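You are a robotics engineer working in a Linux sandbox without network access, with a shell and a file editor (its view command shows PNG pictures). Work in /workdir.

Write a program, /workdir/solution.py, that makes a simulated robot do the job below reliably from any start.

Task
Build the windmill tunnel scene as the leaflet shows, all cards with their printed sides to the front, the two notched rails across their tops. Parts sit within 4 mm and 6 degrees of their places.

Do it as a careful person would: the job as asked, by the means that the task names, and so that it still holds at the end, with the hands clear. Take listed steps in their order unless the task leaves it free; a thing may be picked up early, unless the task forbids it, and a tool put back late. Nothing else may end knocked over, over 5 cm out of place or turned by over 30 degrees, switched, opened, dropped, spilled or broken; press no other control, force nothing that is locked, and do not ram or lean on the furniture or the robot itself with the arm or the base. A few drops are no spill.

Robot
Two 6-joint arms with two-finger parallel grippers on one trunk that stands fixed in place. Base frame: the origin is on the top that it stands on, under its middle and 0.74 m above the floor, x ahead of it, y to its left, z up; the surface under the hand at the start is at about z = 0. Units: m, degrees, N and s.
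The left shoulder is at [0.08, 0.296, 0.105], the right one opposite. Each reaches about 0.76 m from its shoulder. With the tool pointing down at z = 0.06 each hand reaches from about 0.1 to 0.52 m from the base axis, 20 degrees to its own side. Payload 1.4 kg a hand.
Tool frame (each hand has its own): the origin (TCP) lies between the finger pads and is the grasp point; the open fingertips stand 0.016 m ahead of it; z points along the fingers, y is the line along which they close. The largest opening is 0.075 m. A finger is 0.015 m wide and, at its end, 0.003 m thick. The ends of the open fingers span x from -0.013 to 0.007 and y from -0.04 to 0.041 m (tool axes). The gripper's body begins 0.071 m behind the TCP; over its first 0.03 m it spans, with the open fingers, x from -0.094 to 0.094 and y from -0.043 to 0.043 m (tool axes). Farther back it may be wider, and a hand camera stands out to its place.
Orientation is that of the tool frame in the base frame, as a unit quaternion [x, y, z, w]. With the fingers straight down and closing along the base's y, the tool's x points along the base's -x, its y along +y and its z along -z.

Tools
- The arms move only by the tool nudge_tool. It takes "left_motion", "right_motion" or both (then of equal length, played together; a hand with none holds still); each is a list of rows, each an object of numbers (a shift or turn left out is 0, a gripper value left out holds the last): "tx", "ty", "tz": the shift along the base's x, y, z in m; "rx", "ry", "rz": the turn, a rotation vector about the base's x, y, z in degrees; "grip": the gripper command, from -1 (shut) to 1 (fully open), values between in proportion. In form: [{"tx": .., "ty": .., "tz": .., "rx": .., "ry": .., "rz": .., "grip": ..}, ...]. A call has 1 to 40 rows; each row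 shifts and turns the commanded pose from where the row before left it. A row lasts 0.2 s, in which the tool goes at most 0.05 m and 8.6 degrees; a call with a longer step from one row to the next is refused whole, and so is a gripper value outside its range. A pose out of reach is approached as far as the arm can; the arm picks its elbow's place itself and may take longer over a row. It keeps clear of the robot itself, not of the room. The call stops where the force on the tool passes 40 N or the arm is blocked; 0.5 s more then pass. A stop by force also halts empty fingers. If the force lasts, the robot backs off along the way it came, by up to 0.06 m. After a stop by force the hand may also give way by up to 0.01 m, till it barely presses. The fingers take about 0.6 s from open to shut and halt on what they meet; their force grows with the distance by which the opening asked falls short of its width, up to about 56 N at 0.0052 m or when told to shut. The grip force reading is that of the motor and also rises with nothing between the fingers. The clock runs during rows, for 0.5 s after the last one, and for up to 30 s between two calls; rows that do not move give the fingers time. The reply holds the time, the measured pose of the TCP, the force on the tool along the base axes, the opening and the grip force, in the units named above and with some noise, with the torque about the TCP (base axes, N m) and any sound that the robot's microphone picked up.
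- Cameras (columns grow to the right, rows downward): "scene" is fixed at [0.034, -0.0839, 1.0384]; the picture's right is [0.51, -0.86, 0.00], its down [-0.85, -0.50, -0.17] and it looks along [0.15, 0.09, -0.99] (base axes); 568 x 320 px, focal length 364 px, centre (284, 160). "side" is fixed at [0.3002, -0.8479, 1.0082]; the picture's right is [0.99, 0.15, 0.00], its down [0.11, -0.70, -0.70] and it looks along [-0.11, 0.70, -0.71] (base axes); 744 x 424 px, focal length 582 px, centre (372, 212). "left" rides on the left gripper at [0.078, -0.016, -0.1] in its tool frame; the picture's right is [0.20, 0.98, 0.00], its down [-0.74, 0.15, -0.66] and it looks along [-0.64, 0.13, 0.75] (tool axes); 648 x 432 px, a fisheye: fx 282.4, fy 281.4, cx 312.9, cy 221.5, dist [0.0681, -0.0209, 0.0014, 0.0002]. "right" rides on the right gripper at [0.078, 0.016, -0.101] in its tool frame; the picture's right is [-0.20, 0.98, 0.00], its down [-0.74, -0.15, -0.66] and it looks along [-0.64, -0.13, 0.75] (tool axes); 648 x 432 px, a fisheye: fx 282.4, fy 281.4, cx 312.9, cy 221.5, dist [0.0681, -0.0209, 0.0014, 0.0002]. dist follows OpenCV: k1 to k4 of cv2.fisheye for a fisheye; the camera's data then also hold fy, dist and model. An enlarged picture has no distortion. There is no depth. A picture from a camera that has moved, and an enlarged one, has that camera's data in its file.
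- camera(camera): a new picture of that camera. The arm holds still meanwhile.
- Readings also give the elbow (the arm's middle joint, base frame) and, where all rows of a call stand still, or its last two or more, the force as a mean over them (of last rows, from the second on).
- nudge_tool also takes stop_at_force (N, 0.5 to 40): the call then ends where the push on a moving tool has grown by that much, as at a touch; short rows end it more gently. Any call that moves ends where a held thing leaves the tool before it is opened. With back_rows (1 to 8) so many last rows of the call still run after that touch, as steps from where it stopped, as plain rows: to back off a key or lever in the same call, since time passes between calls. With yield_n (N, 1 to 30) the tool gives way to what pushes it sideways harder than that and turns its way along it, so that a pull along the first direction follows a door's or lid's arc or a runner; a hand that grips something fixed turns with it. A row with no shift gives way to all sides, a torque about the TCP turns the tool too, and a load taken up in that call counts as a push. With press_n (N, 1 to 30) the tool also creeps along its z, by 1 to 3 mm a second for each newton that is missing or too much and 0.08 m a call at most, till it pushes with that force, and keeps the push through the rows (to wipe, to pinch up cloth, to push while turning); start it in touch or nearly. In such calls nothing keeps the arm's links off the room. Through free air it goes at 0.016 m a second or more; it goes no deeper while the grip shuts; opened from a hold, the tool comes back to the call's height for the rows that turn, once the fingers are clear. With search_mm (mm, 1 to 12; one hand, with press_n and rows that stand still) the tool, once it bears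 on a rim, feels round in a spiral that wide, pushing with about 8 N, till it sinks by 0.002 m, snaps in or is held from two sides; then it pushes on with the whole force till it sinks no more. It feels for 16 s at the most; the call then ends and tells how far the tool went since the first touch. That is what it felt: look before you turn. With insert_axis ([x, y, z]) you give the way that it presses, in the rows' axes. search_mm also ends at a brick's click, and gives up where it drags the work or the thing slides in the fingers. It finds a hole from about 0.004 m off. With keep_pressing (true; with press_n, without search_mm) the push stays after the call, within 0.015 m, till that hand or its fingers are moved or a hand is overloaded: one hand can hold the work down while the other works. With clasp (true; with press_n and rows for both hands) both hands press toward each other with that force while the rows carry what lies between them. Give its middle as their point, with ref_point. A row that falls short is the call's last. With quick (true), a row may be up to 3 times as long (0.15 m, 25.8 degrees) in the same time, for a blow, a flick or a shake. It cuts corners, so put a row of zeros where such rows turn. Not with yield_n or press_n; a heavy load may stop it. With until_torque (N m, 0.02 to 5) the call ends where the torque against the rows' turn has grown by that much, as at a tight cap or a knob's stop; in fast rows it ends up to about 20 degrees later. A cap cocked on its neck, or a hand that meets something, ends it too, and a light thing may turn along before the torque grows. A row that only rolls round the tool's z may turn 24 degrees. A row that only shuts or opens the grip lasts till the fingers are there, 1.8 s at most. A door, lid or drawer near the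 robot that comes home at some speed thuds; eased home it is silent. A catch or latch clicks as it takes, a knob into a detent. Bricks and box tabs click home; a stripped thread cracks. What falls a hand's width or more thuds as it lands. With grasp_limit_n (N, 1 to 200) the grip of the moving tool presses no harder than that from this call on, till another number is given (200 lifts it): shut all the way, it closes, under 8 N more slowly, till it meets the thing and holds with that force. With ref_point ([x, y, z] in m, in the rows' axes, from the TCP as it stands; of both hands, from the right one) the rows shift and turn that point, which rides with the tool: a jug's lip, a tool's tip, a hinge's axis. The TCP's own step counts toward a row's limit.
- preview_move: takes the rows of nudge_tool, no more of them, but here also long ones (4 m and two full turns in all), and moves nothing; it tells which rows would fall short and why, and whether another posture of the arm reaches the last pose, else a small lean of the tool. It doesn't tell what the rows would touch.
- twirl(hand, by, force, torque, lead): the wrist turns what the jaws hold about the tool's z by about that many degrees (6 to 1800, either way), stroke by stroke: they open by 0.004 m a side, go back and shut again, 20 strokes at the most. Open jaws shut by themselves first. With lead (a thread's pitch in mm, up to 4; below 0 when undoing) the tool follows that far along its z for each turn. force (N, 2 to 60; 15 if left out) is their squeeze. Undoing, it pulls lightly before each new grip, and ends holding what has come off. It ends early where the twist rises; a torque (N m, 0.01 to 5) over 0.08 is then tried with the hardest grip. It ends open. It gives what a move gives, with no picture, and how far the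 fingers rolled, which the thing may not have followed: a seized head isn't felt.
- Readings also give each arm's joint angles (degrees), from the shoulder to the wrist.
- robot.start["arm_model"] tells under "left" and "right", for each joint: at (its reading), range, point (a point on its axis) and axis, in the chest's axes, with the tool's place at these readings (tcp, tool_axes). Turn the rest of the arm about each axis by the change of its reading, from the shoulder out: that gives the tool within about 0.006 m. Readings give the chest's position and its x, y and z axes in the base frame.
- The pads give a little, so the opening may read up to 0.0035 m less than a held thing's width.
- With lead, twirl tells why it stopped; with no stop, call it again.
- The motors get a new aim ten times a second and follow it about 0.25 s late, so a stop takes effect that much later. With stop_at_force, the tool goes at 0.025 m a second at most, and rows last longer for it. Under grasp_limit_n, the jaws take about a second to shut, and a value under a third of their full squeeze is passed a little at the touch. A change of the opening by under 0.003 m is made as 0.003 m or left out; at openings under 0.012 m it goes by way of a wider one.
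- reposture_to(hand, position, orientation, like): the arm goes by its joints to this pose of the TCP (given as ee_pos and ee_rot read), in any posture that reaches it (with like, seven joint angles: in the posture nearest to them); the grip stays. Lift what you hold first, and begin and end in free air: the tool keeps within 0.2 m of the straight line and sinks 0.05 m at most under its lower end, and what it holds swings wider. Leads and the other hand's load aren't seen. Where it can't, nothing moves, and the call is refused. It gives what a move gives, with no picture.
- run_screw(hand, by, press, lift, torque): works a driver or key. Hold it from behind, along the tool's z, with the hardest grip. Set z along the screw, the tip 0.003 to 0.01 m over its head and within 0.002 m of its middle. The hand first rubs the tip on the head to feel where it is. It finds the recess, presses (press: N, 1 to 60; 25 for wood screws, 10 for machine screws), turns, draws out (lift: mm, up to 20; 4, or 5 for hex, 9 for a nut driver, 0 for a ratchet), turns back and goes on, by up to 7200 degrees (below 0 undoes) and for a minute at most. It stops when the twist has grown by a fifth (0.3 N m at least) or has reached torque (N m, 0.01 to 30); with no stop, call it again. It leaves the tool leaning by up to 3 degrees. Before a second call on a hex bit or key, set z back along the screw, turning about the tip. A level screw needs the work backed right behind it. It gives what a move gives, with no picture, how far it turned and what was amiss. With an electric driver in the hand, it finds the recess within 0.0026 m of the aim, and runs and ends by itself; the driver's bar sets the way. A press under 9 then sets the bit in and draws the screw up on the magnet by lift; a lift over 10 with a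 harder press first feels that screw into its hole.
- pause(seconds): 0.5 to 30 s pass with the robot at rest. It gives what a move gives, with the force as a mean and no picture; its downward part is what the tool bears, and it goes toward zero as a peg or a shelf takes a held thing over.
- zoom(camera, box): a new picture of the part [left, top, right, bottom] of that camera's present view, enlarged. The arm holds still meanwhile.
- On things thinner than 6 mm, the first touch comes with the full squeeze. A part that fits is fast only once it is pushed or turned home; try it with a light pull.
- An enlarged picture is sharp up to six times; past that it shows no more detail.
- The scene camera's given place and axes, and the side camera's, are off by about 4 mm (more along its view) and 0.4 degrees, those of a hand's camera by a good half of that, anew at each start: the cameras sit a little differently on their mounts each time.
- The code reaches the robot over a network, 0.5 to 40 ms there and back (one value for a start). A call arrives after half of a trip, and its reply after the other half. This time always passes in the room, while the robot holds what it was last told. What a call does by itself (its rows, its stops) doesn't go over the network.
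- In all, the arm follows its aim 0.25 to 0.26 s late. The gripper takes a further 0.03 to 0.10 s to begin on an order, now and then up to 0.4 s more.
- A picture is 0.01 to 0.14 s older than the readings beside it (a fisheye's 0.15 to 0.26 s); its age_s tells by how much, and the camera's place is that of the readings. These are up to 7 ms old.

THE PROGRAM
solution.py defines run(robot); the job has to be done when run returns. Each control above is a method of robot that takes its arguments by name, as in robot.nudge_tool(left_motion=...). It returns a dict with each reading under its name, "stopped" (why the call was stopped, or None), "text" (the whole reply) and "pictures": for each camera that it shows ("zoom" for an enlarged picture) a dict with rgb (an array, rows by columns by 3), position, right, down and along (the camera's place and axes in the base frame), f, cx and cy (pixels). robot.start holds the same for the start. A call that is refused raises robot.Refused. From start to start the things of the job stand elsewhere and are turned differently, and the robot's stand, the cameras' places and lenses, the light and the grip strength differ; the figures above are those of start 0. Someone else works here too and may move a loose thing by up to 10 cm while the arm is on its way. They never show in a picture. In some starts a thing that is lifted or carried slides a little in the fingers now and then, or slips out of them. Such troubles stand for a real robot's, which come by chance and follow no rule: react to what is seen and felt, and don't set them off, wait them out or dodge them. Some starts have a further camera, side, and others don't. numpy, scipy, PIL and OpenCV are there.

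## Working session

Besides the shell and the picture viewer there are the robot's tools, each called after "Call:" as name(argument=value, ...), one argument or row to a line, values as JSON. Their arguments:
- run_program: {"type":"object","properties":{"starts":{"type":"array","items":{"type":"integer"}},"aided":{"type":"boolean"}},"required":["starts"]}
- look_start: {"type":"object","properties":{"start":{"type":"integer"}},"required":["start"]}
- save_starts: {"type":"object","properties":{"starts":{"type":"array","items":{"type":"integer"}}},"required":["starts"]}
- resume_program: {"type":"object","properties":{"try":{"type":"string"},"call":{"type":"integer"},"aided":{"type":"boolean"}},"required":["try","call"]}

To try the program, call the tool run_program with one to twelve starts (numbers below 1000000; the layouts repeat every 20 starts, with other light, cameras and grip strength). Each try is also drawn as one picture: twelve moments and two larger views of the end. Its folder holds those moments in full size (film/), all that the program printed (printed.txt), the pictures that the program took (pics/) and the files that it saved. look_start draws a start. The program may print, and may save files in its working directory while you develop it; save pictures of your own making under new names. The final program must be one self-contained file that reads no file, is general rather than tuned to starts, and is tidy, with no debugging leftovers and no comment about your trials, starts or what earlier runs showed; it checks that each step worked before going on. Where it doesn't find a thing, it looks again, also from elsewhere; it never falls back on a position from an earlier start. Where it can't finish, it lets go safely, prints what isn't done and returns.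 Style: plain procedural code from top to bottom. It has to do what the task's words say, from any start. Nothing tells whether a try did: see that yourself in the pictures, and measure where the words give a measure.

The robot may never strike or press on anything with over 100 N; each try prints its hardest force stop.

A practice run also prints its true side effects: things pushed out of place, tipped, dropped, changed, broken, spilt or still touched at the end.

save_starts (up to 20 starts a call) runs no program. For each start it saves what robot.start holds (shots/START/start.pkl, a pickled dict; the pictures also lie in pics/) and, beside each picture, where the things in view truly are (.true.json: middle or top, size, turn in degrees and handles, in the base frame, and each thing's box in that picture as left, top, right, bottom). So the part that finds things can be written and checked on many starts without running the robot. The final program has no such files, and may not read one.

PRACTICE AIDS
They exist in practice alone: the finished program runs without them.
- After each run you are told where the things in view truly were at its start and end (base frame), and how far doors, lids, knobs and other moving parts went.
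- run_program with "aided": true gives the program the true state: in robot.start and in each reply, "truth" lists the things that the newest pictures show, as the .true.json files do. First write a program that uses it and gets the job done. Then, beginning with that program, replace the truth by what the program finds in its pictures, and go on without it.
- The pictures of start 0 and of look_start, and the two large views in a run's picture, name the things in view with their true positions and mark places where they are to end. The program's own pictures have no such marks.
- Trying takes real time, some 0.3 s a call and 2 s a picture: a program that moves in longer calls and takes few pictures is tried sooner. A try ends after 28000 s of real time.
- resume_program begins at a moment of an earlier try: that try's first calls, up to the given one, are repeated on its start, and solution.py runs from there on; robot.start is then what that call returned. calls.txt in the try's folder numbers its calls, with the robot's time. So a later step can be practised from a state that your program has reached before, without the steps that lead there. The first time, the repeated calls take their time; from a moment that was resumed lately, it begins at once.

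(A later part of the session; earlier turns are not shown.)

```bash
cd /workdir; cmp solution.py dev/solution_029.py && echo same; wc -l src/*
```

```text
same
   86 src/a_geo.py
   82 src/b_arm.py
  153 src/c_shapes.py
  266 src/d_fit.py
  393 src/e_move.py
  196 src/g_look.py
  222 src/g_survey.py
   75 src/g_tune.py
  159 src/h_task.py
  181 src/i_do.py
   95 src/j_run.py
 1908 total
```

```bash
cd /workdir; cat src/a_geo.py src/b_arm.py src/c_shapes.py
```

```text
"""Builds the windmill tunnel scene: tea light, six scene cards, two rails, title card.

The scene camera finds the parts roughly. A hand camera then fits the parts' known shapes to its
picture, which steers every grasp and every insertion and shows afterwards whether it worked.
Lengths are in metres and angles in radians; a pose is a 4 x 4 matrix.
"""
from contextlib import suppress

import cv2
import numpy as np
from scipy.optimize import least_squares, linear_sum_assignment
from scipy.spatial import ConvexHull
from scipy.spatial.transform import Rotation

MM = 0.001
DEG = np.pi / 180
X, Y, Z = np.eye(3)


# ---------------------------------------------------------------- poses

def shift(x=0.0, y=0.0, z=0.0):
    T = np.eye(4)
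    T[:3, 3] = x, y, z
    return T


def turn(axis, angle, about=(0, 0, 0)):
    """Turn about a unit axis through a point; an array of angles gives an array of poses."""
    a = np.asarray(angle, float)[..., None, None]
    K = np.array([[0, -axis[2], axis[1]], [axis[2], 0, -axis[0]], [-axis[1], axis[0], 0]])
    T = np.zeros(a.shape[:-2] + (4, 4))
    T[..., :3, :3] = np.eye(3) + np.sin(a) * K + (1 - np.cos(a)) * (K @ K)
    T[..., :3, 3] = about - T[..., :3, :3] @ np.asarray(about, float)
    T[..., 3, 3] = 1
    return T


def frame(axes, origin):
    """The pose with these x, y and z axes, made exactly square."""
    T = shift(*origin)
    T[:3, :3] = Rotation.from_matrix(np.array(axes, float).T).as_matrix()
    return T


def on_table(x, y, yaw):
    return shift(x, y) @ turn(Z, yaw)


def inv(T):
    return np.linalg.inv(T)


def moved(T, points):
    return np.asarray(points) @ np.swapaxes(T[..., :3, :3], -1, -2) + (T[..., None, :3, 3] if T.ndim > 2 else T[:3, 3])


def rotvec(T):
    return Rotation.from_matrix(T[..., :3, :3]).as_rotvec()


def yaw_of(T):
    return np.arctan2(T[1, 0], T[0, 0])


def level(T, height=0.0):
    return on_table(T[0, 3], T[1, 3], yaw_of(T)) @ shift(z=height)


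def screw(d):
    """The pose for a shift and a rotation vector, six numbers."""
    T = shift(*d[:3])
    T[:3, :3] = cv2.Rodrigues(np.asarray(d[3:], float))[0]
    return T


def between(A, B, s):
    T = shift(*(A[:3, 3] + s * (B[:3, 3] - A[:3, 3])))
    T[:3, :3] = A[:3, :3] @ Rotation.from_rotvec(s * rotvec(inv(A) @ B)).as_matrix()
    return T


def unit(v):
    return v / (np.linalg.norm(v, axis=-1, keepdims=True) + 1e-12)



# ---------------------------------------------------------------- arm kinematics

JOINTS = [0, 1, 3, 4, 5, 6]                             # the third of the seven readings is fixed
SQUARE = np.array([0, 0, 90, 90, 90, 0]) * DEG          # upper arm upright, tool straight down


def link_poses(arm, q):
    """For joint angles (..., 6): how each of the six links has moved from the model's posture."""
    T, links = np.eye(4), []
    for i in range(6):
        T = T @ turn(arm["axis"][i], q[..., i] - arm["at"][i], arm["point"][i])
        links.append(T)
    return links


def forward(arm, q):
    return link_poses(arm, q)[-1] @ arm["tool"]


def make_arm(start, side):
    """The arm's model, restated for the square posture."""
    model = start["arm_model"][side]
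    chest = frame(start["chest axes"], start["chest position"])
    arm = dict(side=side, at=np.radians(model["at"])[JOINTS], limits=np.radians(model["range"])[JOINTS],
               axis=unit(np.array(model["axis"])[JOINTS] @ chest[:3, :3].T),
               point=moved(chest, np.array(model["point"])[JOINTS]),
               tool=chest @ frame(model["tool_axes"], model["tcp"]))
    links = link_poses(arm, SQUARE)
    arm.update(command=arm["at"].copy(), at=SQUARE, tool=links[-1] @ arm["tool"],
               axis=np.array([np.round(T[:3, :3] @ a) for T, a in zip(links, arm["axis"])]),
               point=np.array([moved(T, p) for T, p in zip(links, arm["point"])]))
    arm["tool"][:3, :3] = np.round(arm["tool"][:3, :3])
    arm["point"][:, 1] = arm["tool"][1, 3] = arm["point"][0, 1]
    arm["point"][5, 2] = arm["point"][4, 2]
    return arm


def inverse(arm, T):
    """Joint angles for tool poses (..., 4, 4), whatever their limits; NaN where the arm is too short."""
    foot, shoulder, elbow, pitch, _, wrist = arm["point"]
    sign = arm["axis"].sum(axis=1)
    w = T[..., :3, :3] @ moved(inv(arm["tool"]), wrist) + T[..., :3, 3] - foot
    azimuth = np.arctan2(w[..., 1], w[..., 0])
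    R = turn(Z, -azimuth)[..., :3, :3] @ T[..., :3, :3] @ arm["tool"][:3, :3].T
    tip = np.arctan2(R[..., 0, 2], R[..., 2, 2])
    lean = np.arcsin(np.clip(-R[..., 1, 2], -1, 1))
    roll = np.arctan2(R[..., 1, 0], R[..., 1, 1])
    upper, fore, hand = [v[2] + 1j * v[0] for v in (elbow - shoulder, pitch - elbow, wrist - pitch)]
    goal = (w[..., 2] + foot[2] - shoulder[2] + 1j * (np.hypot(w[..., 0], w[..., 1]) + foot[0] - shoulder[0])
            - hand * np.exp(1j * tip))
    cosine = (abs(goal) ** 2 - abs(upper) ** 2 - abs(fore) ** 2) / (2 * abs(upper) * abs(fore))
    bend = np.arccos(np.where(abs(cosine) < 1, cosine, np.nan)) - np.angle(fore / upper)
    lift = np.angle(goal) - np.angle(upper + fore * np.exp(1j * np.nan_to_num(bend)))
    return SQUARE + sign * np.stack([azimuth, lift, bend, tip - lift - bend, lean, roll], axis=-1)


def tool_at(arm, q):
    """Where the tool really is at these readings, as far as the calibration tells."""
    return arm["shift"] @ forward(arm, q + arm["error"])


def tool_of(arm):
    return tool_at(arm, arm["read"])


def joints_for(arm, T):
    """The readings at which the tool would be at T."""
    return inverse(arm, inv(arm["shift"]) @ T) - arm["error"]


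def real_joints(arm, q):
    return inverse(arm, tool_at(arm, np.nan_to_num(q)))


def slack(arm, q, bend=0.0):
    """How far the joints, as read and as they really stand, are from a limit or the elbow from the least bend."""
    low, high = arm["limits"].T
    low = np.maximum(low, [-4, -4, bend, -4, -4, -4])
    room = lambda q: np.nan_to_num(np.minimum(q - low, high - q), nan=-1).min(axis=-1)
    return np.minimum(room(q), room(real_joints(arm, q)) + 1.5 * DEG)


# ---------------------------------------------------------------- the kit's shapes
# Every part has its origin in the middle of its underside, z up and x toward the back of the scene.

ORDER = ["blue", "red", "green", "yellow", "pink", "cream"]         # from the back slot forward
SLOT_X = dict(zip(ORDER + ["title"], np.array([44, 22, 0, -22, -44, -66, -95]) * MM))
BASE_TOP, BASE_FLOOR = 24 * MM, 8 * MM
RACK_TOP, RACK_FLOOR, RACK_PITCH = 19 * MM, 5 * MM, 36 * MM
CARD_W, CARD_H, CARD_T = 130 * MM, 116 * MM, 2.6 * MM
TITLE_W, TITLE_H, TITLE_T = 70 * MM, 36 * MM, 2.3 * MM
RAIL_L, RAIL_H, RAIL_T, RAIL_Y = 136 * MM, 24 * MM, 12 * MM, 45 * MM
LIGHT_R, LIGHT_H, RECESS_X, RECESS_R = 19 * MM, 17 * MM, 82 * MM, 20.7 * MM
RECESS_FLOOR, RAIL_SEAT = 15.5 * MM, BASE_FLOOR + CARD_H - 14.5 * MM
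CHAMFER, SLOT_W = 1 * MM, 2.8 * MM
CORNERS = ((-1, -1), (1, -1), (1, 1), (-1, 1))
OUTLINE, LIP = 0, 1             # kinds of edge: between two faces of a part, or round a dark opening


def box_corners(low, high):
    return np.array([[x, y, z] for x in (low[0], high[0]) for y in (low[1], high[1]) for z in (low[2], high[2])])


def prism_edges(ring, across, thickness, closed=True):
    """Edges (end, end, normal, normal, kind) of a flat part; its ring has the material on its left."""
    ring, half, edges = np.array(ring, float), across * thickness / 2, []
    sides = list(zip(ring, np.roll(ring, -1, axis=0)))[:None if closed else -1]
    normals = [unit(np.cross(b - a, across)) for a, b in sides]
    for i, (a, b) in enumerate(sides):
        edges += [(a + s * half, b + s * half, normals[i], s * across, OUTLINE) for s in (-1, 1)]
        if (closed or i) and np.cross(normals[i - 1], normals[i]) @ across > 0.4:
            edges.append((a - half, a + half, normals[i - 1], normals[i], OUTLINE))
    return edges


def block_edges(length, width, bottom, top):
    ring = [(i * length / 2, j * width / 2, (bottom + top) / 2) for i, j in CORNERS]
    return prism_edges(ring, Z, top - bottom)


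def lip_edges(ring):
    """Edges round an opening in a level top; the second normal points into the opening."""
    ring = np.array(ring, float)
    return [(a, b, Z, unit(np.cross(Z, b - a)), LIP) for a, b in zip(ring, np.roll(ring, -1, axis=0))]


def slot_edges(x, length, width, top):
    return lip_edges([(x + i * width / 2, j * length / 2, top - CHAMFER) for i, j in CORNERS])


def circle(radius, z, x=0.0, n=20):
    a = np.arange(n) * 2 * np.pi / n
    return np.stack([x + radius * np.cos(a), radius * np.sin(a), z + 0 * a], axis=1)


def make_shape(edges, low, high, colour, probes=(), piece=14 * MM):
    """Cuts the edges into short pieces. Probes are points that show the part's colour."""
    rows = []
    for a, b, n1, n2, kind in edges:
        n = max(1, round(np.linalg.norm(b - a) / piece))
        rows += [np.r_[a + (b - a) * (i + 0.5) / n, (b - a) / n / 2, n1, n2, kind] for i in range(n)]
    return dict(pieces=np.array(rows), low=np.array(low, float), high=np.array(high, float), colour=colour,
                probes=np.array(probes if colour else (), float).reshape(-1, 3))


def base_shape():
    edges, probes = block_edges(0.218, 0.152, 2 * MM, BASE_TOP), []
    for name, x in SLOT_X.items():
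        edges += slot_edges(x, (TITLE_W if name == "title" else CARD_W) + 1 * MM, SLOT_W, BASE_TOP)
    edges += lip_edges(circle(RECESS_R, BASE_TOP - CHAMFER, RECESS_X, 12))
    probes = [(x, y, BASE_TOP) for x in np.arange(-99, 100, 22) * MM for y in np.linspace(-70, 70, 5) * MM]
    shape = make_shape(edges, (-0.109, -0.076, 0), (0.109, 0.076, BASE_TOP), "brown", probes, 20 * MM)
    return {**shape, "floor": BASE_FLOOR, "card slots": [SLOT_X[name] for name in ORDER], "title slots": []}


def rack_shape(slots):
    """The rack with four slots has a short one in front, for the title card."""
    length, x = slots * RACK_PITCH - 8 * MM, (np.arange(slots) - (slots - 1) / 2) * RACK_PITCH
    edges = block_edges(length, 0.148, 0, RACK_TOP)
    for at in x:
        edges += slot_edges(at, (CARD_W if at in x[-3:] else TITLE_W) + 2.4 * MM, SLOT_W, RACK_TOP)
    shape = make_shape(edges, (-length / 2, -0.074, 0), (length / 2, 0.074, RACK_TOP), None, piece=18 * MM)
    return {**shape, "floor": RACK_FLOOR, "card slots": x[-3:], "title slots": x}


def card_shape(colour):
    w, h = CARD_W / 2, CARD_H
    notch = np.array([(8.5, 0), (6.5, 2), (6.5, 5), (-6.5, 5), (-6.5, 2), (-8.5, 0)]) * MM
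    ring = [(-w, 0), (w, 0), (w, h)] + [(c + y, h - d) for c in (RAIL_Y, -RAIL_Y) for y, d in notch] + [(-w, h)]
    probes = [(0, y * MM, h) for y in (-62, -56, *range(-34, 35, 5), 56, 62)]
    return make_shape(prism_edges([(0, y, z) for y, z in ring], X, CARD_T), (-CARD_T / 2, -w, 0), (CARD_T / 2, w, h),
                      colour, probes)


def title_shape():
    w, h = TITLE_W / 2, TITLE_H
    edges = prism_edges([(0, -w, 0), (0, w, 0), (0, w, h), (0, -w, h)], X, TITLE_T)
    return make_shape(edges, (-TITLE_T / 2, -w, 0), (TITLE_T / 2, w, h), "white",
                      [(0, y * MM, h - 2 * MM) for y in range(-30, 31, 6)], 8 * MM)


def rail_shape():
    notch = [(-5.8, 0), (-1.4, 5.8), (-1.4, 9.5), (1.4, 9.5), (1.4, 5.8), (5.8, 0)]
    ring = [(-68, 0)] + [(c + x, z) for c in range(-55, 56, 22) for x, z in notch] + [(68, 0), (68, 24), (-68, 24)]
    edges = [e for e in prism_edges([(x * MM, 0, z * MM) for x, z in ring], -Y, RAIL_T)
             if e[0][1] == e[1][1] or abs(e[0][0]) > 65 * MM]           # not those that cross inside the notches
    edges += [e for e in edges if min(abs(e[0][0]), abs(e[1][0])) > 65 * MM]            # the ends count twice
    return make_shape(edges, (-RAIL_L / 2, -RAIL_T / 2, 0), (RAIL_L / 2, RAIL_T / 2, RAIL_H), None, piece=12 * MM)


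def light_shape():
    r = LIGHT_R
    return make_shape(prism_edges(circle(r * 1.02, LIGHT_H / 2), Z, LIGHT_H), (-r, -r, 0), (r, r, LIGHT_H), "white",
                      circle(r * 0.7, LIGHT_H, n=10), 20 * MM)


def thing(name, kind, shape, T=shift(z=-1), on=None, rest=None):
    """A part, with the base or rack that it stands in, its seat's pose there, and how far off its pose may be."""
    return dict(name=name, kind=kind, shape=shape, T=T, on=on, rest=rest, doubt=5 * MM, missed=0, failures=[],
                home=False)


def make_kit():
    """The base and the full racks, kept under the table till they are found. The cards get their names later."""
    parts = [thing("base", "base", base_shape())]
    for rack in (thing("rack 2", "rack", rack_shape(4)), thing("rack 1", "rack", rack_shape(3))):
        parts.append(rack)
        for x in rack["shape"]["title slots"]:
            name, kind, shape = (("card %d" % len(parts), "card", card_shape(None)) if x in rack["shape"]["card slots"]
                                 else ("title", "title", title_shape()))
            parts.append(thing(name, kind, shape, on=rack["name"], rest=shift(x, 0, RACK_FLOOR)))
    return {part["name"]: part for part in parts}


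def loose_parts():
    parts = [thing("light", "light", light_shape())] + [thing("rail %d" % n, "rail", rail_shape()) for n in (1, 2)]
    return {part["name"]: part for part in parts}


# The finger, seen from the side: distance from its tip, its thickness, and its far edge along the tool's x.
FINGER = np.array([[0, 2.5, -8], [12, 4.5, -19], [25, 7.5, -31], [35, 11, -39], [45, 15, -49], [57, 20, -62],
                   [70, 26, -94], [88, 28, -99]]) * MM
TIP = 16 * MM


def hand_hulls(opening):
    """Convex pieces of the gripper in the tool frame, as corner points."""
    hulls = [box_corners((-0.1, -0.047, -0.097), (0.007, 0.047, -0.073))]
    for s in (-1, 1):
        for part in (FINGER[:3], FINGER[2:6], FINGER[5:]):
            hulls.append(np.array([(x, s * (opening / 2 + y), TIP - d) for d, thick, far in part
                                   for x in (far, 7 * MM) for y in (0, thick)]))
    return hulls
```

```bash
cd /workdir; cat src/d_fit.py src/g_look.py
```

```text
# ---------------------------------------------------------------- pictures and shape fitting

# Colours as (log red/green, log green/blue), with their spreads.
COLOURS = dict(blue=((-0.16, -0.24), (0.13, 0.13)), red=((0.80, 0.26), (0.16, 0.14)),
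               green=((-0.21, 0.58), (0.14, 0.16)), yellow=((0.29, 0.93), (0.12, 0.22)),
               pink=((0.50, 0.06), (0.13, 0.11)), cream=((0.16, 0.25), (0.08, 0.10)),
               white=((0.11, 0.16), (0.08, 0.08)), brown=((0.35, 0.31), (0.08, 0.09)),
               wood=((0.23, 0.35), (0.08, 0.09)))


def make_view(picture):
    rgb = cv2.GaussianBlur(picture["rgb"].astype(np.float32), (0, 0), 0.8)
    r, g, b = cv2.split(np.log(rgb + 6))
    return dict(T=frame([picture["right"], picture["down"], picture["along"]], picture["position"]),
                f=picture["f"], centre=np.array([picture["cx"], picture["cy"]]) - 0.5,
                size=np.array(rgb.shape[1::-1]), tone=cv2.merge([(r + g + b) / 3, r - g, g - b]), maps={})


def cropped(view, points, border=60):
    """The part of a view round these points."""
    uv = project(view, points)
    low = np.clip(uv.min(axis=0) - border, 0, view["size"] - border).astype(int)
    high = np.clip(uv.max(axis=0) + border, low + border, view["size"]).astype(int)
    part = np.s_[low[1]:high[1], low[0]:high[0]]
    return dict(view, centre=view["centre"] - low, size=high - low, tone=view["tone"][part].copy(), maps={})


def project(view, points):
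    c = (points - view["T"][:3, 3]) @ view["T"][:3, :3]
    return view["centre"] + view["f"] * c[..., :2] / np.maximum(c[..., 2:], 0.01)


def within(view, uv, border=3):
    return ((uv > border) & (uv < view["size"] - 1 - border)).all(axis=-1)


def sample(image, uv):
    flat = uv.reshape(-1, uv.shape[-2], 2).astype(np.float32)
    return cv2.remap(image, flat, None, cv2.INTER_LINEAR, borderMode=cv2.BORDER_REPLICATE).reshape(
        uv.shape[:-1] + image.shape[2:])


def likeness(view, colour):
    """A picture, 0 to 1, of how well each pixel has that colour."""
    if colour not in view["maps"]:
        middle, spread = COLOURS[colour]
        off = (view["tone"][..., 1:] - np.float32(middle)) / np.float32(spread)
        view["maps"][colour] = 1 / (1 + ((off ** 2).sum(axis=-1) / 2.5) ** 2)
    return view["maps"][colour]


def edge_maps(view, blur):
    """Eight pictures of the sharp edges, by their direction, each spread out by blur pixels."""
    if ("edges", blur) not in view["maps"]:
        gx, gy = [cv2.Sobel(view["tone"], cv2.CV_32F, i, 1 - i, scale=1 / 8) for i in (1, 0)]
        xx, yy, xy = (gx * gx).sum(axis=-1), (gy * gy).sum(axis=-1), (gx * gy).sum(axis=-1)
        strength = (xx + yy) / (xx + yy + 0.04 ** 2)
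        twice = np.arctan2(2 * xy, xx - yy)
        disc = cv2.getStructuringElement(cv2.MORPH_ELLIPSE, (blur | 1, blur | 1))
        maps = (cv2.GaussianBlur(cv2.dilate(strength * np.maximum(np.cos(twice - k * np.pi / 4), 0) ** 2, disc),
                                 (0, 0), blur / 2) for k in range(8))
        view["maps"]["edges", blur] = np.array([np.float16(m - 0.7 * cv2.blur(m, (12 * blur + 1,) * 2)) for m in maps])
    return view["maps"]["edges", blur]


def solid(T, corners, grow=0.0):
    """The planes of a convex piece that can hide other things."""
    planes = ConvexHull(moved(T, corners)).equations
    planes[:, 3] -= grow
    return planes


def solid_of(item, grow=0.0):
    return solid(item["T"], box_corners(item["shape"]["low"], item["shape"]["high"]), grow)


def hidden(eye, points, solids):
    blocked = np.zeros(len(points), bool)
    for planes in solids:
        start, slope = planes[:, :3] @ eye + planes[:, 3], (points - eye) @ planes[:, :3].T
        t = -start / np.where(slope == 0, 1e-12, slope)
        enter, leave = np.where(slope < 0, t, 0).max(axis=1), np.where(slope >= 0, t, 1).min(axis=1)
        blocked |= np.maximum(enter, 0) < np.minimum(leave, 1) - 1e-6
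    return blocked


def shown(view, points, solids):
    return within(view, project(view, points)) & ~hidden(view["T"][:3, 3], points, solids)


def visible_pieces(view, items, solids):
    """The edge pieces of these things that the picture should show."""
    eye, found = view["T"][:3, 3], []
    own = [solid_of(item, 0.3 * MM) for item in items]
    for i, item in enumerate(items):
        rows, R = item["shape"]["pieces"].copy(), item["T"][:3, :3]
        half, n1, n2 = rows[:, 3:6] @ R.T, rows[:, 6:9] @ R.T, rows[:, 9:12] @ R.T
        lip, ray = rows[:, 12] == LIP, unit(eye - moved(item["T"], rows[:, :3]))
        f1, f2 = (n1 * ray).sum(axis=1), (n2 * ray).sum(axis=1)
        # Seen from a low angle, an opening begins at the top of its chamfer.
        rows[:, :3] += (lip & (f2 < -f1))[:, None] * CHAMFER * (rows[:, 6:9] - rows[:, 9:12])
        p = moved(item["T"], rows[:, :3])
        ends = project(view, np.stack([p - half, p + half]))
        normal = unit((ends[1] - ends[0]) @ [[0, 1], [-1, 0]])
        outward = np.where(lip[:, None], -n2, n1 + n2)
        facing = np.sign(((project(view, p + 0.1 * MM * outward) - project(view, p)) * normal).sum(axis=1))
        crease = ~lip & (np.minimum(f1, f2) > 0)
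        use = np.where(lip, (f1 > 0.25) & (f2 < 0.02), np.maximum(f1, f2) > 0)
        use &= within(view, ends).all(axis=0) & (np.linalg.norm(ends[1] - ends[0], axis=1) > 3)
        # Where a face is seen edge on, its two edges merge; keep the outer one.
        use &= ~crease | (np.minimum(f1, f2) > 0.04) & (abs((n1 * n2).sum(axis=1)) < 0.9)
        for planes in own[:i] + own[i + 1:]:                        # the lip of a filled slot is not plain
            use &= ~lip | ((p @ planes[:, :3].T + planes[:, 3]).max(axis=1) > 2 * MM)
        in_front = solids + own[:i] + own[i + 1:] + [solid_of(item, -0.3 * MM)] * (item["kind"] == "rail")
        for end in (-0.7, 0.7):
            use[use] = ~hidden(eye, (p + end * half + 0.6 * MM * ray)[use], in_front)
        weight = np.where(crease, 0.5, 1.0)
        found.append(np.c_[rows[:, :6], facing, lip, crease, weight, np.full(len(p), i)][use])
    rows = np.vstack(found)
    return dict(middle=rows[:, :3], half=rows[:, 3:6], facing=rows[:, 6], lip=rows[:, 7] > 0, crease=rows[:, 8] > 0,
                weight=rows[:, 9], owner=rows[:, 10].astype(int))


def freedom(F, shifts, turns, members):
    """Lets the things numbered in members move together, by these spreads along and about F's axes."""
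    return dict(F=F, spread=np.r_[np.ones(3) * shifts, np.ones(3) * turns], members=list(members))


def displacement(free, z):
    return free["F"] @ screw(z * free["spread"]) @ inv(free["F"])


def poses_at(items, freedoms, z):
    poses = np.array([item["T"] for item in items])
    for free, part in zip(freedoms, z.reshape(-1, 6)):
        poses[free["members"]] = displacement(free, part) @ poses[free["members"]]
    return poses


def placed(poses, owner, points):
    return np.einsum("nij,nj->ni", poses[owner, :3, :3], points) + poses[owner, :3, 3]


def pixel_rates(view, freedoms, owner, points):
    """How each point moves in the picture with each freedom: (points, 2, freedoms)."""
    rates = []
    for free in freedoms:
        axes, arm = free["F"][:3, :3].T, points - free["F"][:3, 3]
        motion = np.concatenate([axes[:, None] + 0 * arm, np.cross(axes[:, None], arm)])
        rates.append(motion * free["spread"][:, None, None] * np.isin(owner, free["members"])[:, None])
    return ((project(view, points + 1e-3 * np.concatenate(rates)) - project(view, points)) * 1e3).transpose(1, 2, 0)


def find_edges(view, items, pieces, poses, reach):
    """Looks across each piece for edges: their strength at each offset in pixels, from -reach to reach."""
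    owner = pieces["owner"]
    p = placed(poses, owner, pieces["middle"])
    uv = project(view, p)
    along = project(view, placed(poses, owner, pieces["middle"] + pieces["half"])) - uv
    normal = unit(along @ [[0, 1], [-1, 0]]) * pieces["facing"][:, None]
    across = np.arange(-reach - 3, reach + 4)
    grid = (uv[:, None, None] + np.linspace(-0.7, 0.7, 7)[:, None, None] * along[:, None, None]
            + across[:, None] * normal[:, None, None])
    tone = sample(view["tone"], grid).mean(axis=1)
    slope = (tone[:, 4:-2] - tone[:, 2:-4]) / 2
    strength = np.linalg.norm(slope, axis=-1)
    strength[pieces["lip"]] = np.maximum(slope[pieces["lip"], :, 0], 0)
    for i, item in enumerate(items):
        mine = (owner == i) & ~pieces["lip"] & ~pieces["crease"]
        if item["shape"]["colour"] and mine.any():
            like = sample(likeness(view, item["shape"]["colour"]), grid[mine]).mean(axis=1)
            inner, outer = np.maximum(like[:, :-6], like[:, 1:-5]), like[:, 6:]
            strength[mine] *= np.clip(0.6 + inner - outer, 0.2, 1)
    return p, normal, strength * within(view, uv)[:, None]


def refine(view, items, freedoms, pieces, z, widths):
    """Pulls the pieces onto the nearest edges, ever more strictly. Gives z and how well each piece matches."""
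    for width in widths:
        reach = int(2.5 * width + 2)
        p, normal, strength = find_edges(view, items, pieces, poses_at(items, freedoms, z), reach)
        rates = np.einsum("ni,nik->nk", normal, pixel_rates(view, freedoms, pieces["owner"], p))
        left, middle, right = strength[:, :-2], strength[:, 1:-1], strength[:, 2:]
        peak = (middle > left) & (middle >= right)
        curve = np.minimum(left + right - 2 * middle, -1e-9)
        offset = np.arange(1 - reach, reach) + peak * 0.5 * (left - right) / curve
        sure = peak * middle ** 2 / (middle ** 2 + 0.015 ** 2)
        step = np.zeros_like(z)
        for _ in range(3):
            near = sure * np.exp(-0.5 * ((offset - (rates @ step)[:, None]) / width) ** 2)
            vote = near * np.sqrt(middle)
            aim = (vote * offset).sum(axis=1) / (vote.sum(axis=1) + 1e-12)
            weight = near.max(axis=1) * pieces["weight"] / (0.5 * width + 0.3) ** 2
            normal_matrix = rates.T @ (rates * weight[:, None]) + np.eye(len(z))
            step = np.linalg.solve(normal_matrix, rates.T @ (weight * aim) - z)
        z = z + step
    return z, near.max(axis=1)


def rough_starts(view, items, freedoms, pieces, solids, count):
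    """Tries many displacements on blurred edge and colour pictures; gives the best distinct ones."""
    rng, poses = np.random.default_rng(0), np.array([item["T"] for item in items])
    pick = rng.permutation(len(pieces["owner"]))[:220]
    owner = pieces["owner"][pick]
    points = placed(poses, owner, pieces["middle"][pick])
    along = project(view, placed(poses, owner, (pieces["middle"] + pieces["half"])[pick])) - project(view, points)
    layer = np.round(np.arctan2(along[:, 0], -along[:, 1]) * 8 / np.pi).astype(int) % 8
    weight, colours = pieces["weight"][pick], []
    own = [solid_of(item) for item in items]
    for i, item in enumerate(items):
        probes = moved(item["T"], item["shape"]["probes"])
        probes = probes[shown(view, probes, solids + own[:i] + own[i + 1:])]
        if len(probes):
            points, owner = np.vstack([points, probes]), np.r_[owner, [i] * len(probes)]
            layer, weight = np.r_[layer, [8 + len(colours)] * len(probes)], np.r_[weight, [0.7] * len(probes)]
            colours.append(likeness(view, item["shape"]["colour"]))
    uv = project(view, points).astype(np.float32)
    rates = pixel_rates(view, freedoms, owner, points).reshape(2 * len(uv), -1).astype(np.float32)
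    metric = rates.T @ rates / len(uv)
    # Only the directions that move the picture are searched.
    size, directions = np.linalg.eigh(metric)
    directions, size = directions[:, size > 1], np.sqrt(size[size > 1])
    if not len(size):
        return [np.zeros(len(metric))]

    def rated(maps, z):
        at = uv + ((z @ directions.T).astype(np.float32) @ rates.T).reshape(len(z), -1, 2)
        at = np.clip(at + 0.5, 0, view["size"] - 1).astype(np.int32)
        return maps[layer, at[..., 1], at[..., 0]] @ weight - 0.3 * (z ** 2).sum(axis=1)

    z = rng.standard_normal((6000 if size.max() > 12 else 1500, len(size))) * 1.15
    for blur in (9, 5, 3):
        tints = [np.float16(cv2.GaussianBlur(c, (0, 0), blur / 2))[None] for c in colours]
        maps = np.concatenate([edge_maps(view, blur)] + tints)
        for _ in range(2):
            score = np.concatenate([rated(maps, z[i:i + 500]) for i in range(0, len(z), 500)])
            best = []
            for _ in range(6 * count):
                best.append(z[score.argmax()])
                score[np.linalg.norm((z - best[-1]) * size, axis=1) < blur] = -np.inf
            best = np.array(best)
            z = np.repeat(best, 40, axis=0)
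            z = np.vstack([best, z + rng.standard_normal(z.shape) * np.minimum(0.6 * blur / size, 0.6)])
    return list(best[:count] @ directions.T)


def fit(view, items, freedoms, solids=(), starts=5, z=None):
    """Fits the things to the picture. Gives their poses, how well each matches (0 to 1) and each freedom's move."""
    solids, z = list(solids), np.zeros(6 * len(freedoms)) if z is None else z
    at = lambda z: [dict(item, T=T) for item, T in zip(items, poses_at(items, freedoms, z))]
    pieces = visible_pieces(view, at(z), solids)
    if len(pieces["owner"]) > 5:
        tries = [refine(view, items, freedoms, pieces, start, (4, 2.5, 1.5, 1) if starts else (2.5, 1.5))
                 for start in [z] + (rough_starts(view, items, freedoms, pieces, solids, starts) if starts else [])]
        z = max(tries, key=lambda t: t[1] @ pieces["weight"] - 0.3 * t[0] @ t[0])[0]
        pieces = visible_pieces(view, at(z), solids)
    match = np.zeros(len(pieces["owner"]))
    if len(match) > 5:
        z, match = refine(view, items, freedoms, pieces, z, (2, 1.3, 1, 1))
    seen = np.bincount(pieces["owner"], pieces["weight"], len(items))
    good = np.bincount(pieces["owner"], pieces["weight"] * match, len(items))
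    return dict(poses=poses_at(items, freedoms, z), match=good / (seen + 1), seen=seen, z=z,
                moves=[displacement(free, part) for free, part in zip(freedoms, z.reshape(-1, 6))],
                pieces=pieces, piece_match=match)



# ---------------------------------------------------------------- looking with a hand camera

def corners_of(item):
    return moved(item["T"], box_corners(item["shape"]["low"], item["shape"]["high"]))


def foot_of(item):
    """The two ends of the part's underside, in its own frame."""
    along = np.argmax(item["shape"]["high"][:2])
    return np.outer([-1, 1], np.eye(3)[along] * item["shape"]["high"][along])


def riders_of(cell, holder):
    return [t for t in cell["things"].values() if t["on"] == holder["name"]]


def group_of(cell, holder):
    return [holder] + riders_of(cell, holder)


def holding(cell, item):
    return next((arm for arm in cell["arms"].values() if arm["held"] is item), None)


def nearest_arms(cell, item):
    return sorted(cell["arms"].values(), key=lambda arm: np.linalg.norm(item["T"][:3, 3] - arm["point"][0]))


def screens(cell, arm, but):
    """The solids that may hide something from the arm's camera."""
    names, pieces = [t["name"] for t in but], body_of(arm)[:-4] + body_of(other_arm(cell, arm))
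    return ([solid(T, corners, 1.5 * MM) for T, corners in pieces]
            + [solid_of(t, 1 * MM) for t in cell["things"].values() if t["name"] not in names])


# How a part can move in its seat: shifts in mm and turns in degrees, along and about its own axes.
PLAY = dict(card=(0.2, 0.6, 0.1, 0.05, 0.8, 0.1), title=(0.3, 1, 0.1, 0.05, 2.5, 0.3),
            rail=(1.5, 1, 1, 0.4, 0.4, 0.4), light=(1.5, 1.5, 1, 0.4, 0.4, 0), racked=(0.4, 1, 0.1, 0.05, 2, 0.2))


def play_of(item, index):
    pivot, spread = item.get("play") or (np.eye(4), PLAY[item["kind"] if item["on"] == "base" else "racked"])
    return freedom(item["T"] @ pivot, np.array(spread[:3]) * MM, np.array(spread[3:]) * DEG, [index])


def upright(group):
    """A thing, and the things after it that stand in it, as they would stand if all were level and well seated."""
    D = level(group[0]["T"]) @ inv(group[0]["T"])
    return [dict(t, T=D @ (group[0]["T"] @ t["rest"] if t["on"] and "play" not in t else t["T"])) for t in group]


def fit_upright(view, group, solids, starts=5):
    """Fits the group to the view: first as a whole, then each part by the play that it has in its seat."""
    items, doubt = upright(group), group[0]["doubt"]
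    spin = 0.0 if group[0]["kind"] == "light" else doubt / 0.12
    freedoms = [play_of(t, i) for i, t in enumerate(items) if i] + [
        freedom(items[0]["T"], (doubt, doubt, 2 * MM), (0.5 * DEG, 0.5 * DEG, spin), range(len(items)))]
    found = fit(view, items, freedoms, solids, starts)
    if len(items) > 1 and starts > 1:
        z = found["z"].reshape(-1, 6)
        for i in range(1, len(items)):
            others = [solid_of(dict(t, T=T)) for j, (t, T) in enumerate(zip(items, found["poses"])) if j != i]
            alone = dict(items[i], T=found["moves"][-1] @ items[i]["T"])
            tries = 6 if "play" in alone else 3
            z[i - 1] = fit(view, [alone], [play_of(alone, 0)], solids + others, tries, z[i - 1])["z"]
        found = fit(view, items, freedoms, solids, 0, z.ravel())
    return dict(found, quality=found["match"] @ found["seen"] / (found["seen"].sum() + 2))


def match_group(cell, arm, view, group):
    """The group's fit in a hand camera's view; None if it is poor, or if it is better a few slots farther on."""
    solids = screens(cell, arm, group)
    found = fit_upright(view, group, solids)
    debug_fit(view, found, group[0]["name"], found["quality"])
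    note("  quality %.2f" % found["quality"], group[0]["name"])
    slots = group[0]["shape"].get("card slots")
    if 0.5 < found["quality"] < 0.72 and slots is not None:
        for n in (-3, -2, -1, 1, 2, 3):
            beside = dict(group[0], T=found["poses"][0] @ shift(n * (slots[1] - slots[0])))
            rival = fit_upright(view, [beside] + [t for t in group if t["on"]], solids, 1)
            if rival["quality"] > found["quality"] + 0.05:
                note("  ALIAS", n)
                return None
    if group[0]["kind"] == "base" and any(a["held"] and a["held"]["kind"] == "rail" for a in cell["arms"].values()):
        # A rail has to meet the cards' tops, so the base counts as standing right under them.
        found["poses"][0] @= shift(np.mean([moved(inv(found["poses"][0]) @ T, CARD_H * Z)[0] - t["rest"][0, 3]
                                            for t, T in zip(group, found["poses"]) if t["kind"] == "card"]))
    return found if found["quality"] > 0.5 else None


def adopt(group, found, doubt):
    for item, T, match in zip(group, found["poses"], found["match"]):
        item.update(T=T, match=match, doubt=doubt)


def look_at(cell, arm, item, holder):
    """Takes a picture of the part and its holder, and renews the poses of the holder and of all that stands in it."""
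    view = hand_picture(cell, arm, np.vstack([corners_of(t) for t in (item, holder) if t]))
    if holder:
        group = group_of(cell, holder)
        found = match_group(cell, arm, view, group)
        holder["missed"] = 0 if found else holder["missed"] + 1
        if not found:
            raise Missing("the %s isn't where it was" % holder["name"])
        adopt(group, found, 2.5 * MM)
    return view


def slid_to(old, new):
    """A held part's new pose in the hand, changed from the old one only by what it can slide between the pads."""
    pads = shift(z=TIP / 2)
    D = inv(pads) @ new @ inv(old) @ pads
    return pads @ screw(np.r_[D[:3, 3] * (1, 0, 1), rotvec(D) * (0, 1, 0)]) @ inv(pads) @ old


def fit_held(cell, arm, view, watched):
    """Measures how the held part sits in the fingers, with the hand's own camera.

    This camera sees a card almost edge on, so the card counts as having slid only where that is plain."""
    item, tool = arm["held"], tool_of(arm)
    solids = screens(cell, arm, [item])

    def fitted(slide, starts):
        free = freedom(tool @ shift(z=TIP / 2), (slide, 0.8 * MM, slide), (0.3 * DEG, slide / 0.13, 0.3 * DEG), [0])
        return fit(view, [dict(item, T=tool @ arm["as_taken"])], [free], solids, starts)

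    found = fitted((1.5 if item["kind"] == "light" else 0.3) * MM, 3)
    if found["match"][0] < 0.7 and (near := fitted(1.2 * MM, 4))["match"][0] > found["match"][0] + 0.1:
        found = near
    if not watched and found["match"][0] < 0.65 and (slid := fitted(5 * MM, 8))["match"][0] > found["match"][0] + 0.15:
        note("  slid %.2f -> %.2f" % (found["match"][0], slid["match"][0]))
        found, arm["as_taken"] = slid, inv(tool) @ slid["poses"][0]
    debug_fit(view, found, "held " + item["name"], found["match"][0])
    if found["match"][0] > 0.45:
        item["T"], arm["in_hand"] = found["poses"][0], inv(tool) @ found["poses"][0]


def postures_facing(cell, arm, target, near, far, tilt):
    """Safe postures in which the arm's camera has the target in the clear part of its view."""
    rng, n = np.random.default_rng(0), 6000
    T = (turn(Z, rng.uniform(0, 2 * np.pi, n)) @ turn(Y, np.pi + rng.uniform(-1, 0.8, n) * tilt)
         @ turn(X, rng.uniform(-0.75, 0.75, n) * tilt))
    ahead = arm["eye"][:3, 3] + rng.uniform(near, far, (n, 1)) * unit(np.array([-0.33, 0, 1]))
    T[:, :3, 3] = target - np.einsum("nij,nj->ni", T[:, :3, :3], ahead)
    q = joints_for(arm, T)
    q = q[slack(arm, q, 41 * DEG) > 4 * DEG][:400]
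    return q[clearance(cell, arm, q, arm["opening"]) > 0.035] if len(q) else q


def go_watch(cell, watcher, item, near=0.24, far=0.42):
    """Takes a free arm to where its camera sees as much as it can of the part's face. Gives whether it went."""
    points = moved(item["T"], lattice(item["shape"]["low"], item["shape"]["high"], 0.035))
    q = postures_facing(cell, watcher, points.mean(axis=0), near, far, 65 * DEG)
    if not len(q):
        return False
    eyes, solids = (tool_at(watcher, q) @ watcher["eye"])[:, :3, 3], screens(cell, watcher, [item])[7:]
    facing = abs(unit(eyes - points.mean(axis=0)) @ item["T"][:3, np.argmin(item["shape"]["high"])])
    seen = np.array([1 - hidden(eye, points, solids).mean() for eye in eyes])
    score = seen * (0.3 + np.minimum(facing, 0.75)) - 0.04 * np.linalg.norm(q - RAISED, axis=1)
    for i in np.argsort(-score)[:12]:
        note("  watch seen %.2f facing %.2f" % (seen[i], facing[i]), q[i] / DEG)
        with suppress(Blocked):
            travel(cell, watcher, q[i], gaps=WIDE)
            return True
    return False


def watch(cell, watcher, item, holder, plays):
    """The part's pose as the free arm's camera sees it beside the holder, or None where it isn't plain.

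    The plays, from narrow to wide, are how far the part may be from where it is believed to be."""
    view = hand_picture(cell, watcher, np.vstack([corners_of(holder), corners_of(item)]))
    group = [dict(holder, doubt=4 * MM)] + [t for t in riders_of(cell, holder) if t is not item]
    T, needed = None, 0.6 if item["kind"] in ("title", "rail") else 0.48
    for play in plays:
        found = match_group(cell, watcher, view, group + [dict(item, play=play)])
        if found and found["match"][-1] > needed and found["seen"][-1] > 6:
            T, needed = holder["T"] @ inv(found["poses"][0]) @ found["poses"][-1], found["match"][-1] + 0.1
        if needed > 0.8:
            break
    return T


def watch_held(cell, arm, holder):
    """Renews the held part's place between the pads from what the other arm's camera sees. Gives whether it could."""
    item, pads = arm["held"], inv(arm["in_hand"]) @ shift(z=TIP / 2)
    T = watch(cell, other_arm(cell, arm), item, holder,
              [(pads, (slide, 0.5, slide, 0.25, 0.7 * slide, 0.25)) for slide in (1.5, 7)])
    if T is not None:
        note("  watched", ((moved(inv(item["T"]) @ T, foot_of(item)) - foot_of(item)) / MM).round(1).tolist())
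        trust = np.clip(miss_at(T, item["T"], foot_of(item)) / (3 * MM), 1 if item["kind"] == "rail" else 0.5, 1)
        arm["in_hand"] = arm["as_taken"] = slid_to(arm["in_hand"], inv(tool_of(arm)) @ between(item["T"], T, trust))
        item["T"] = tool_of(arm) @ arm["in_hand"]
    return T is not None
```

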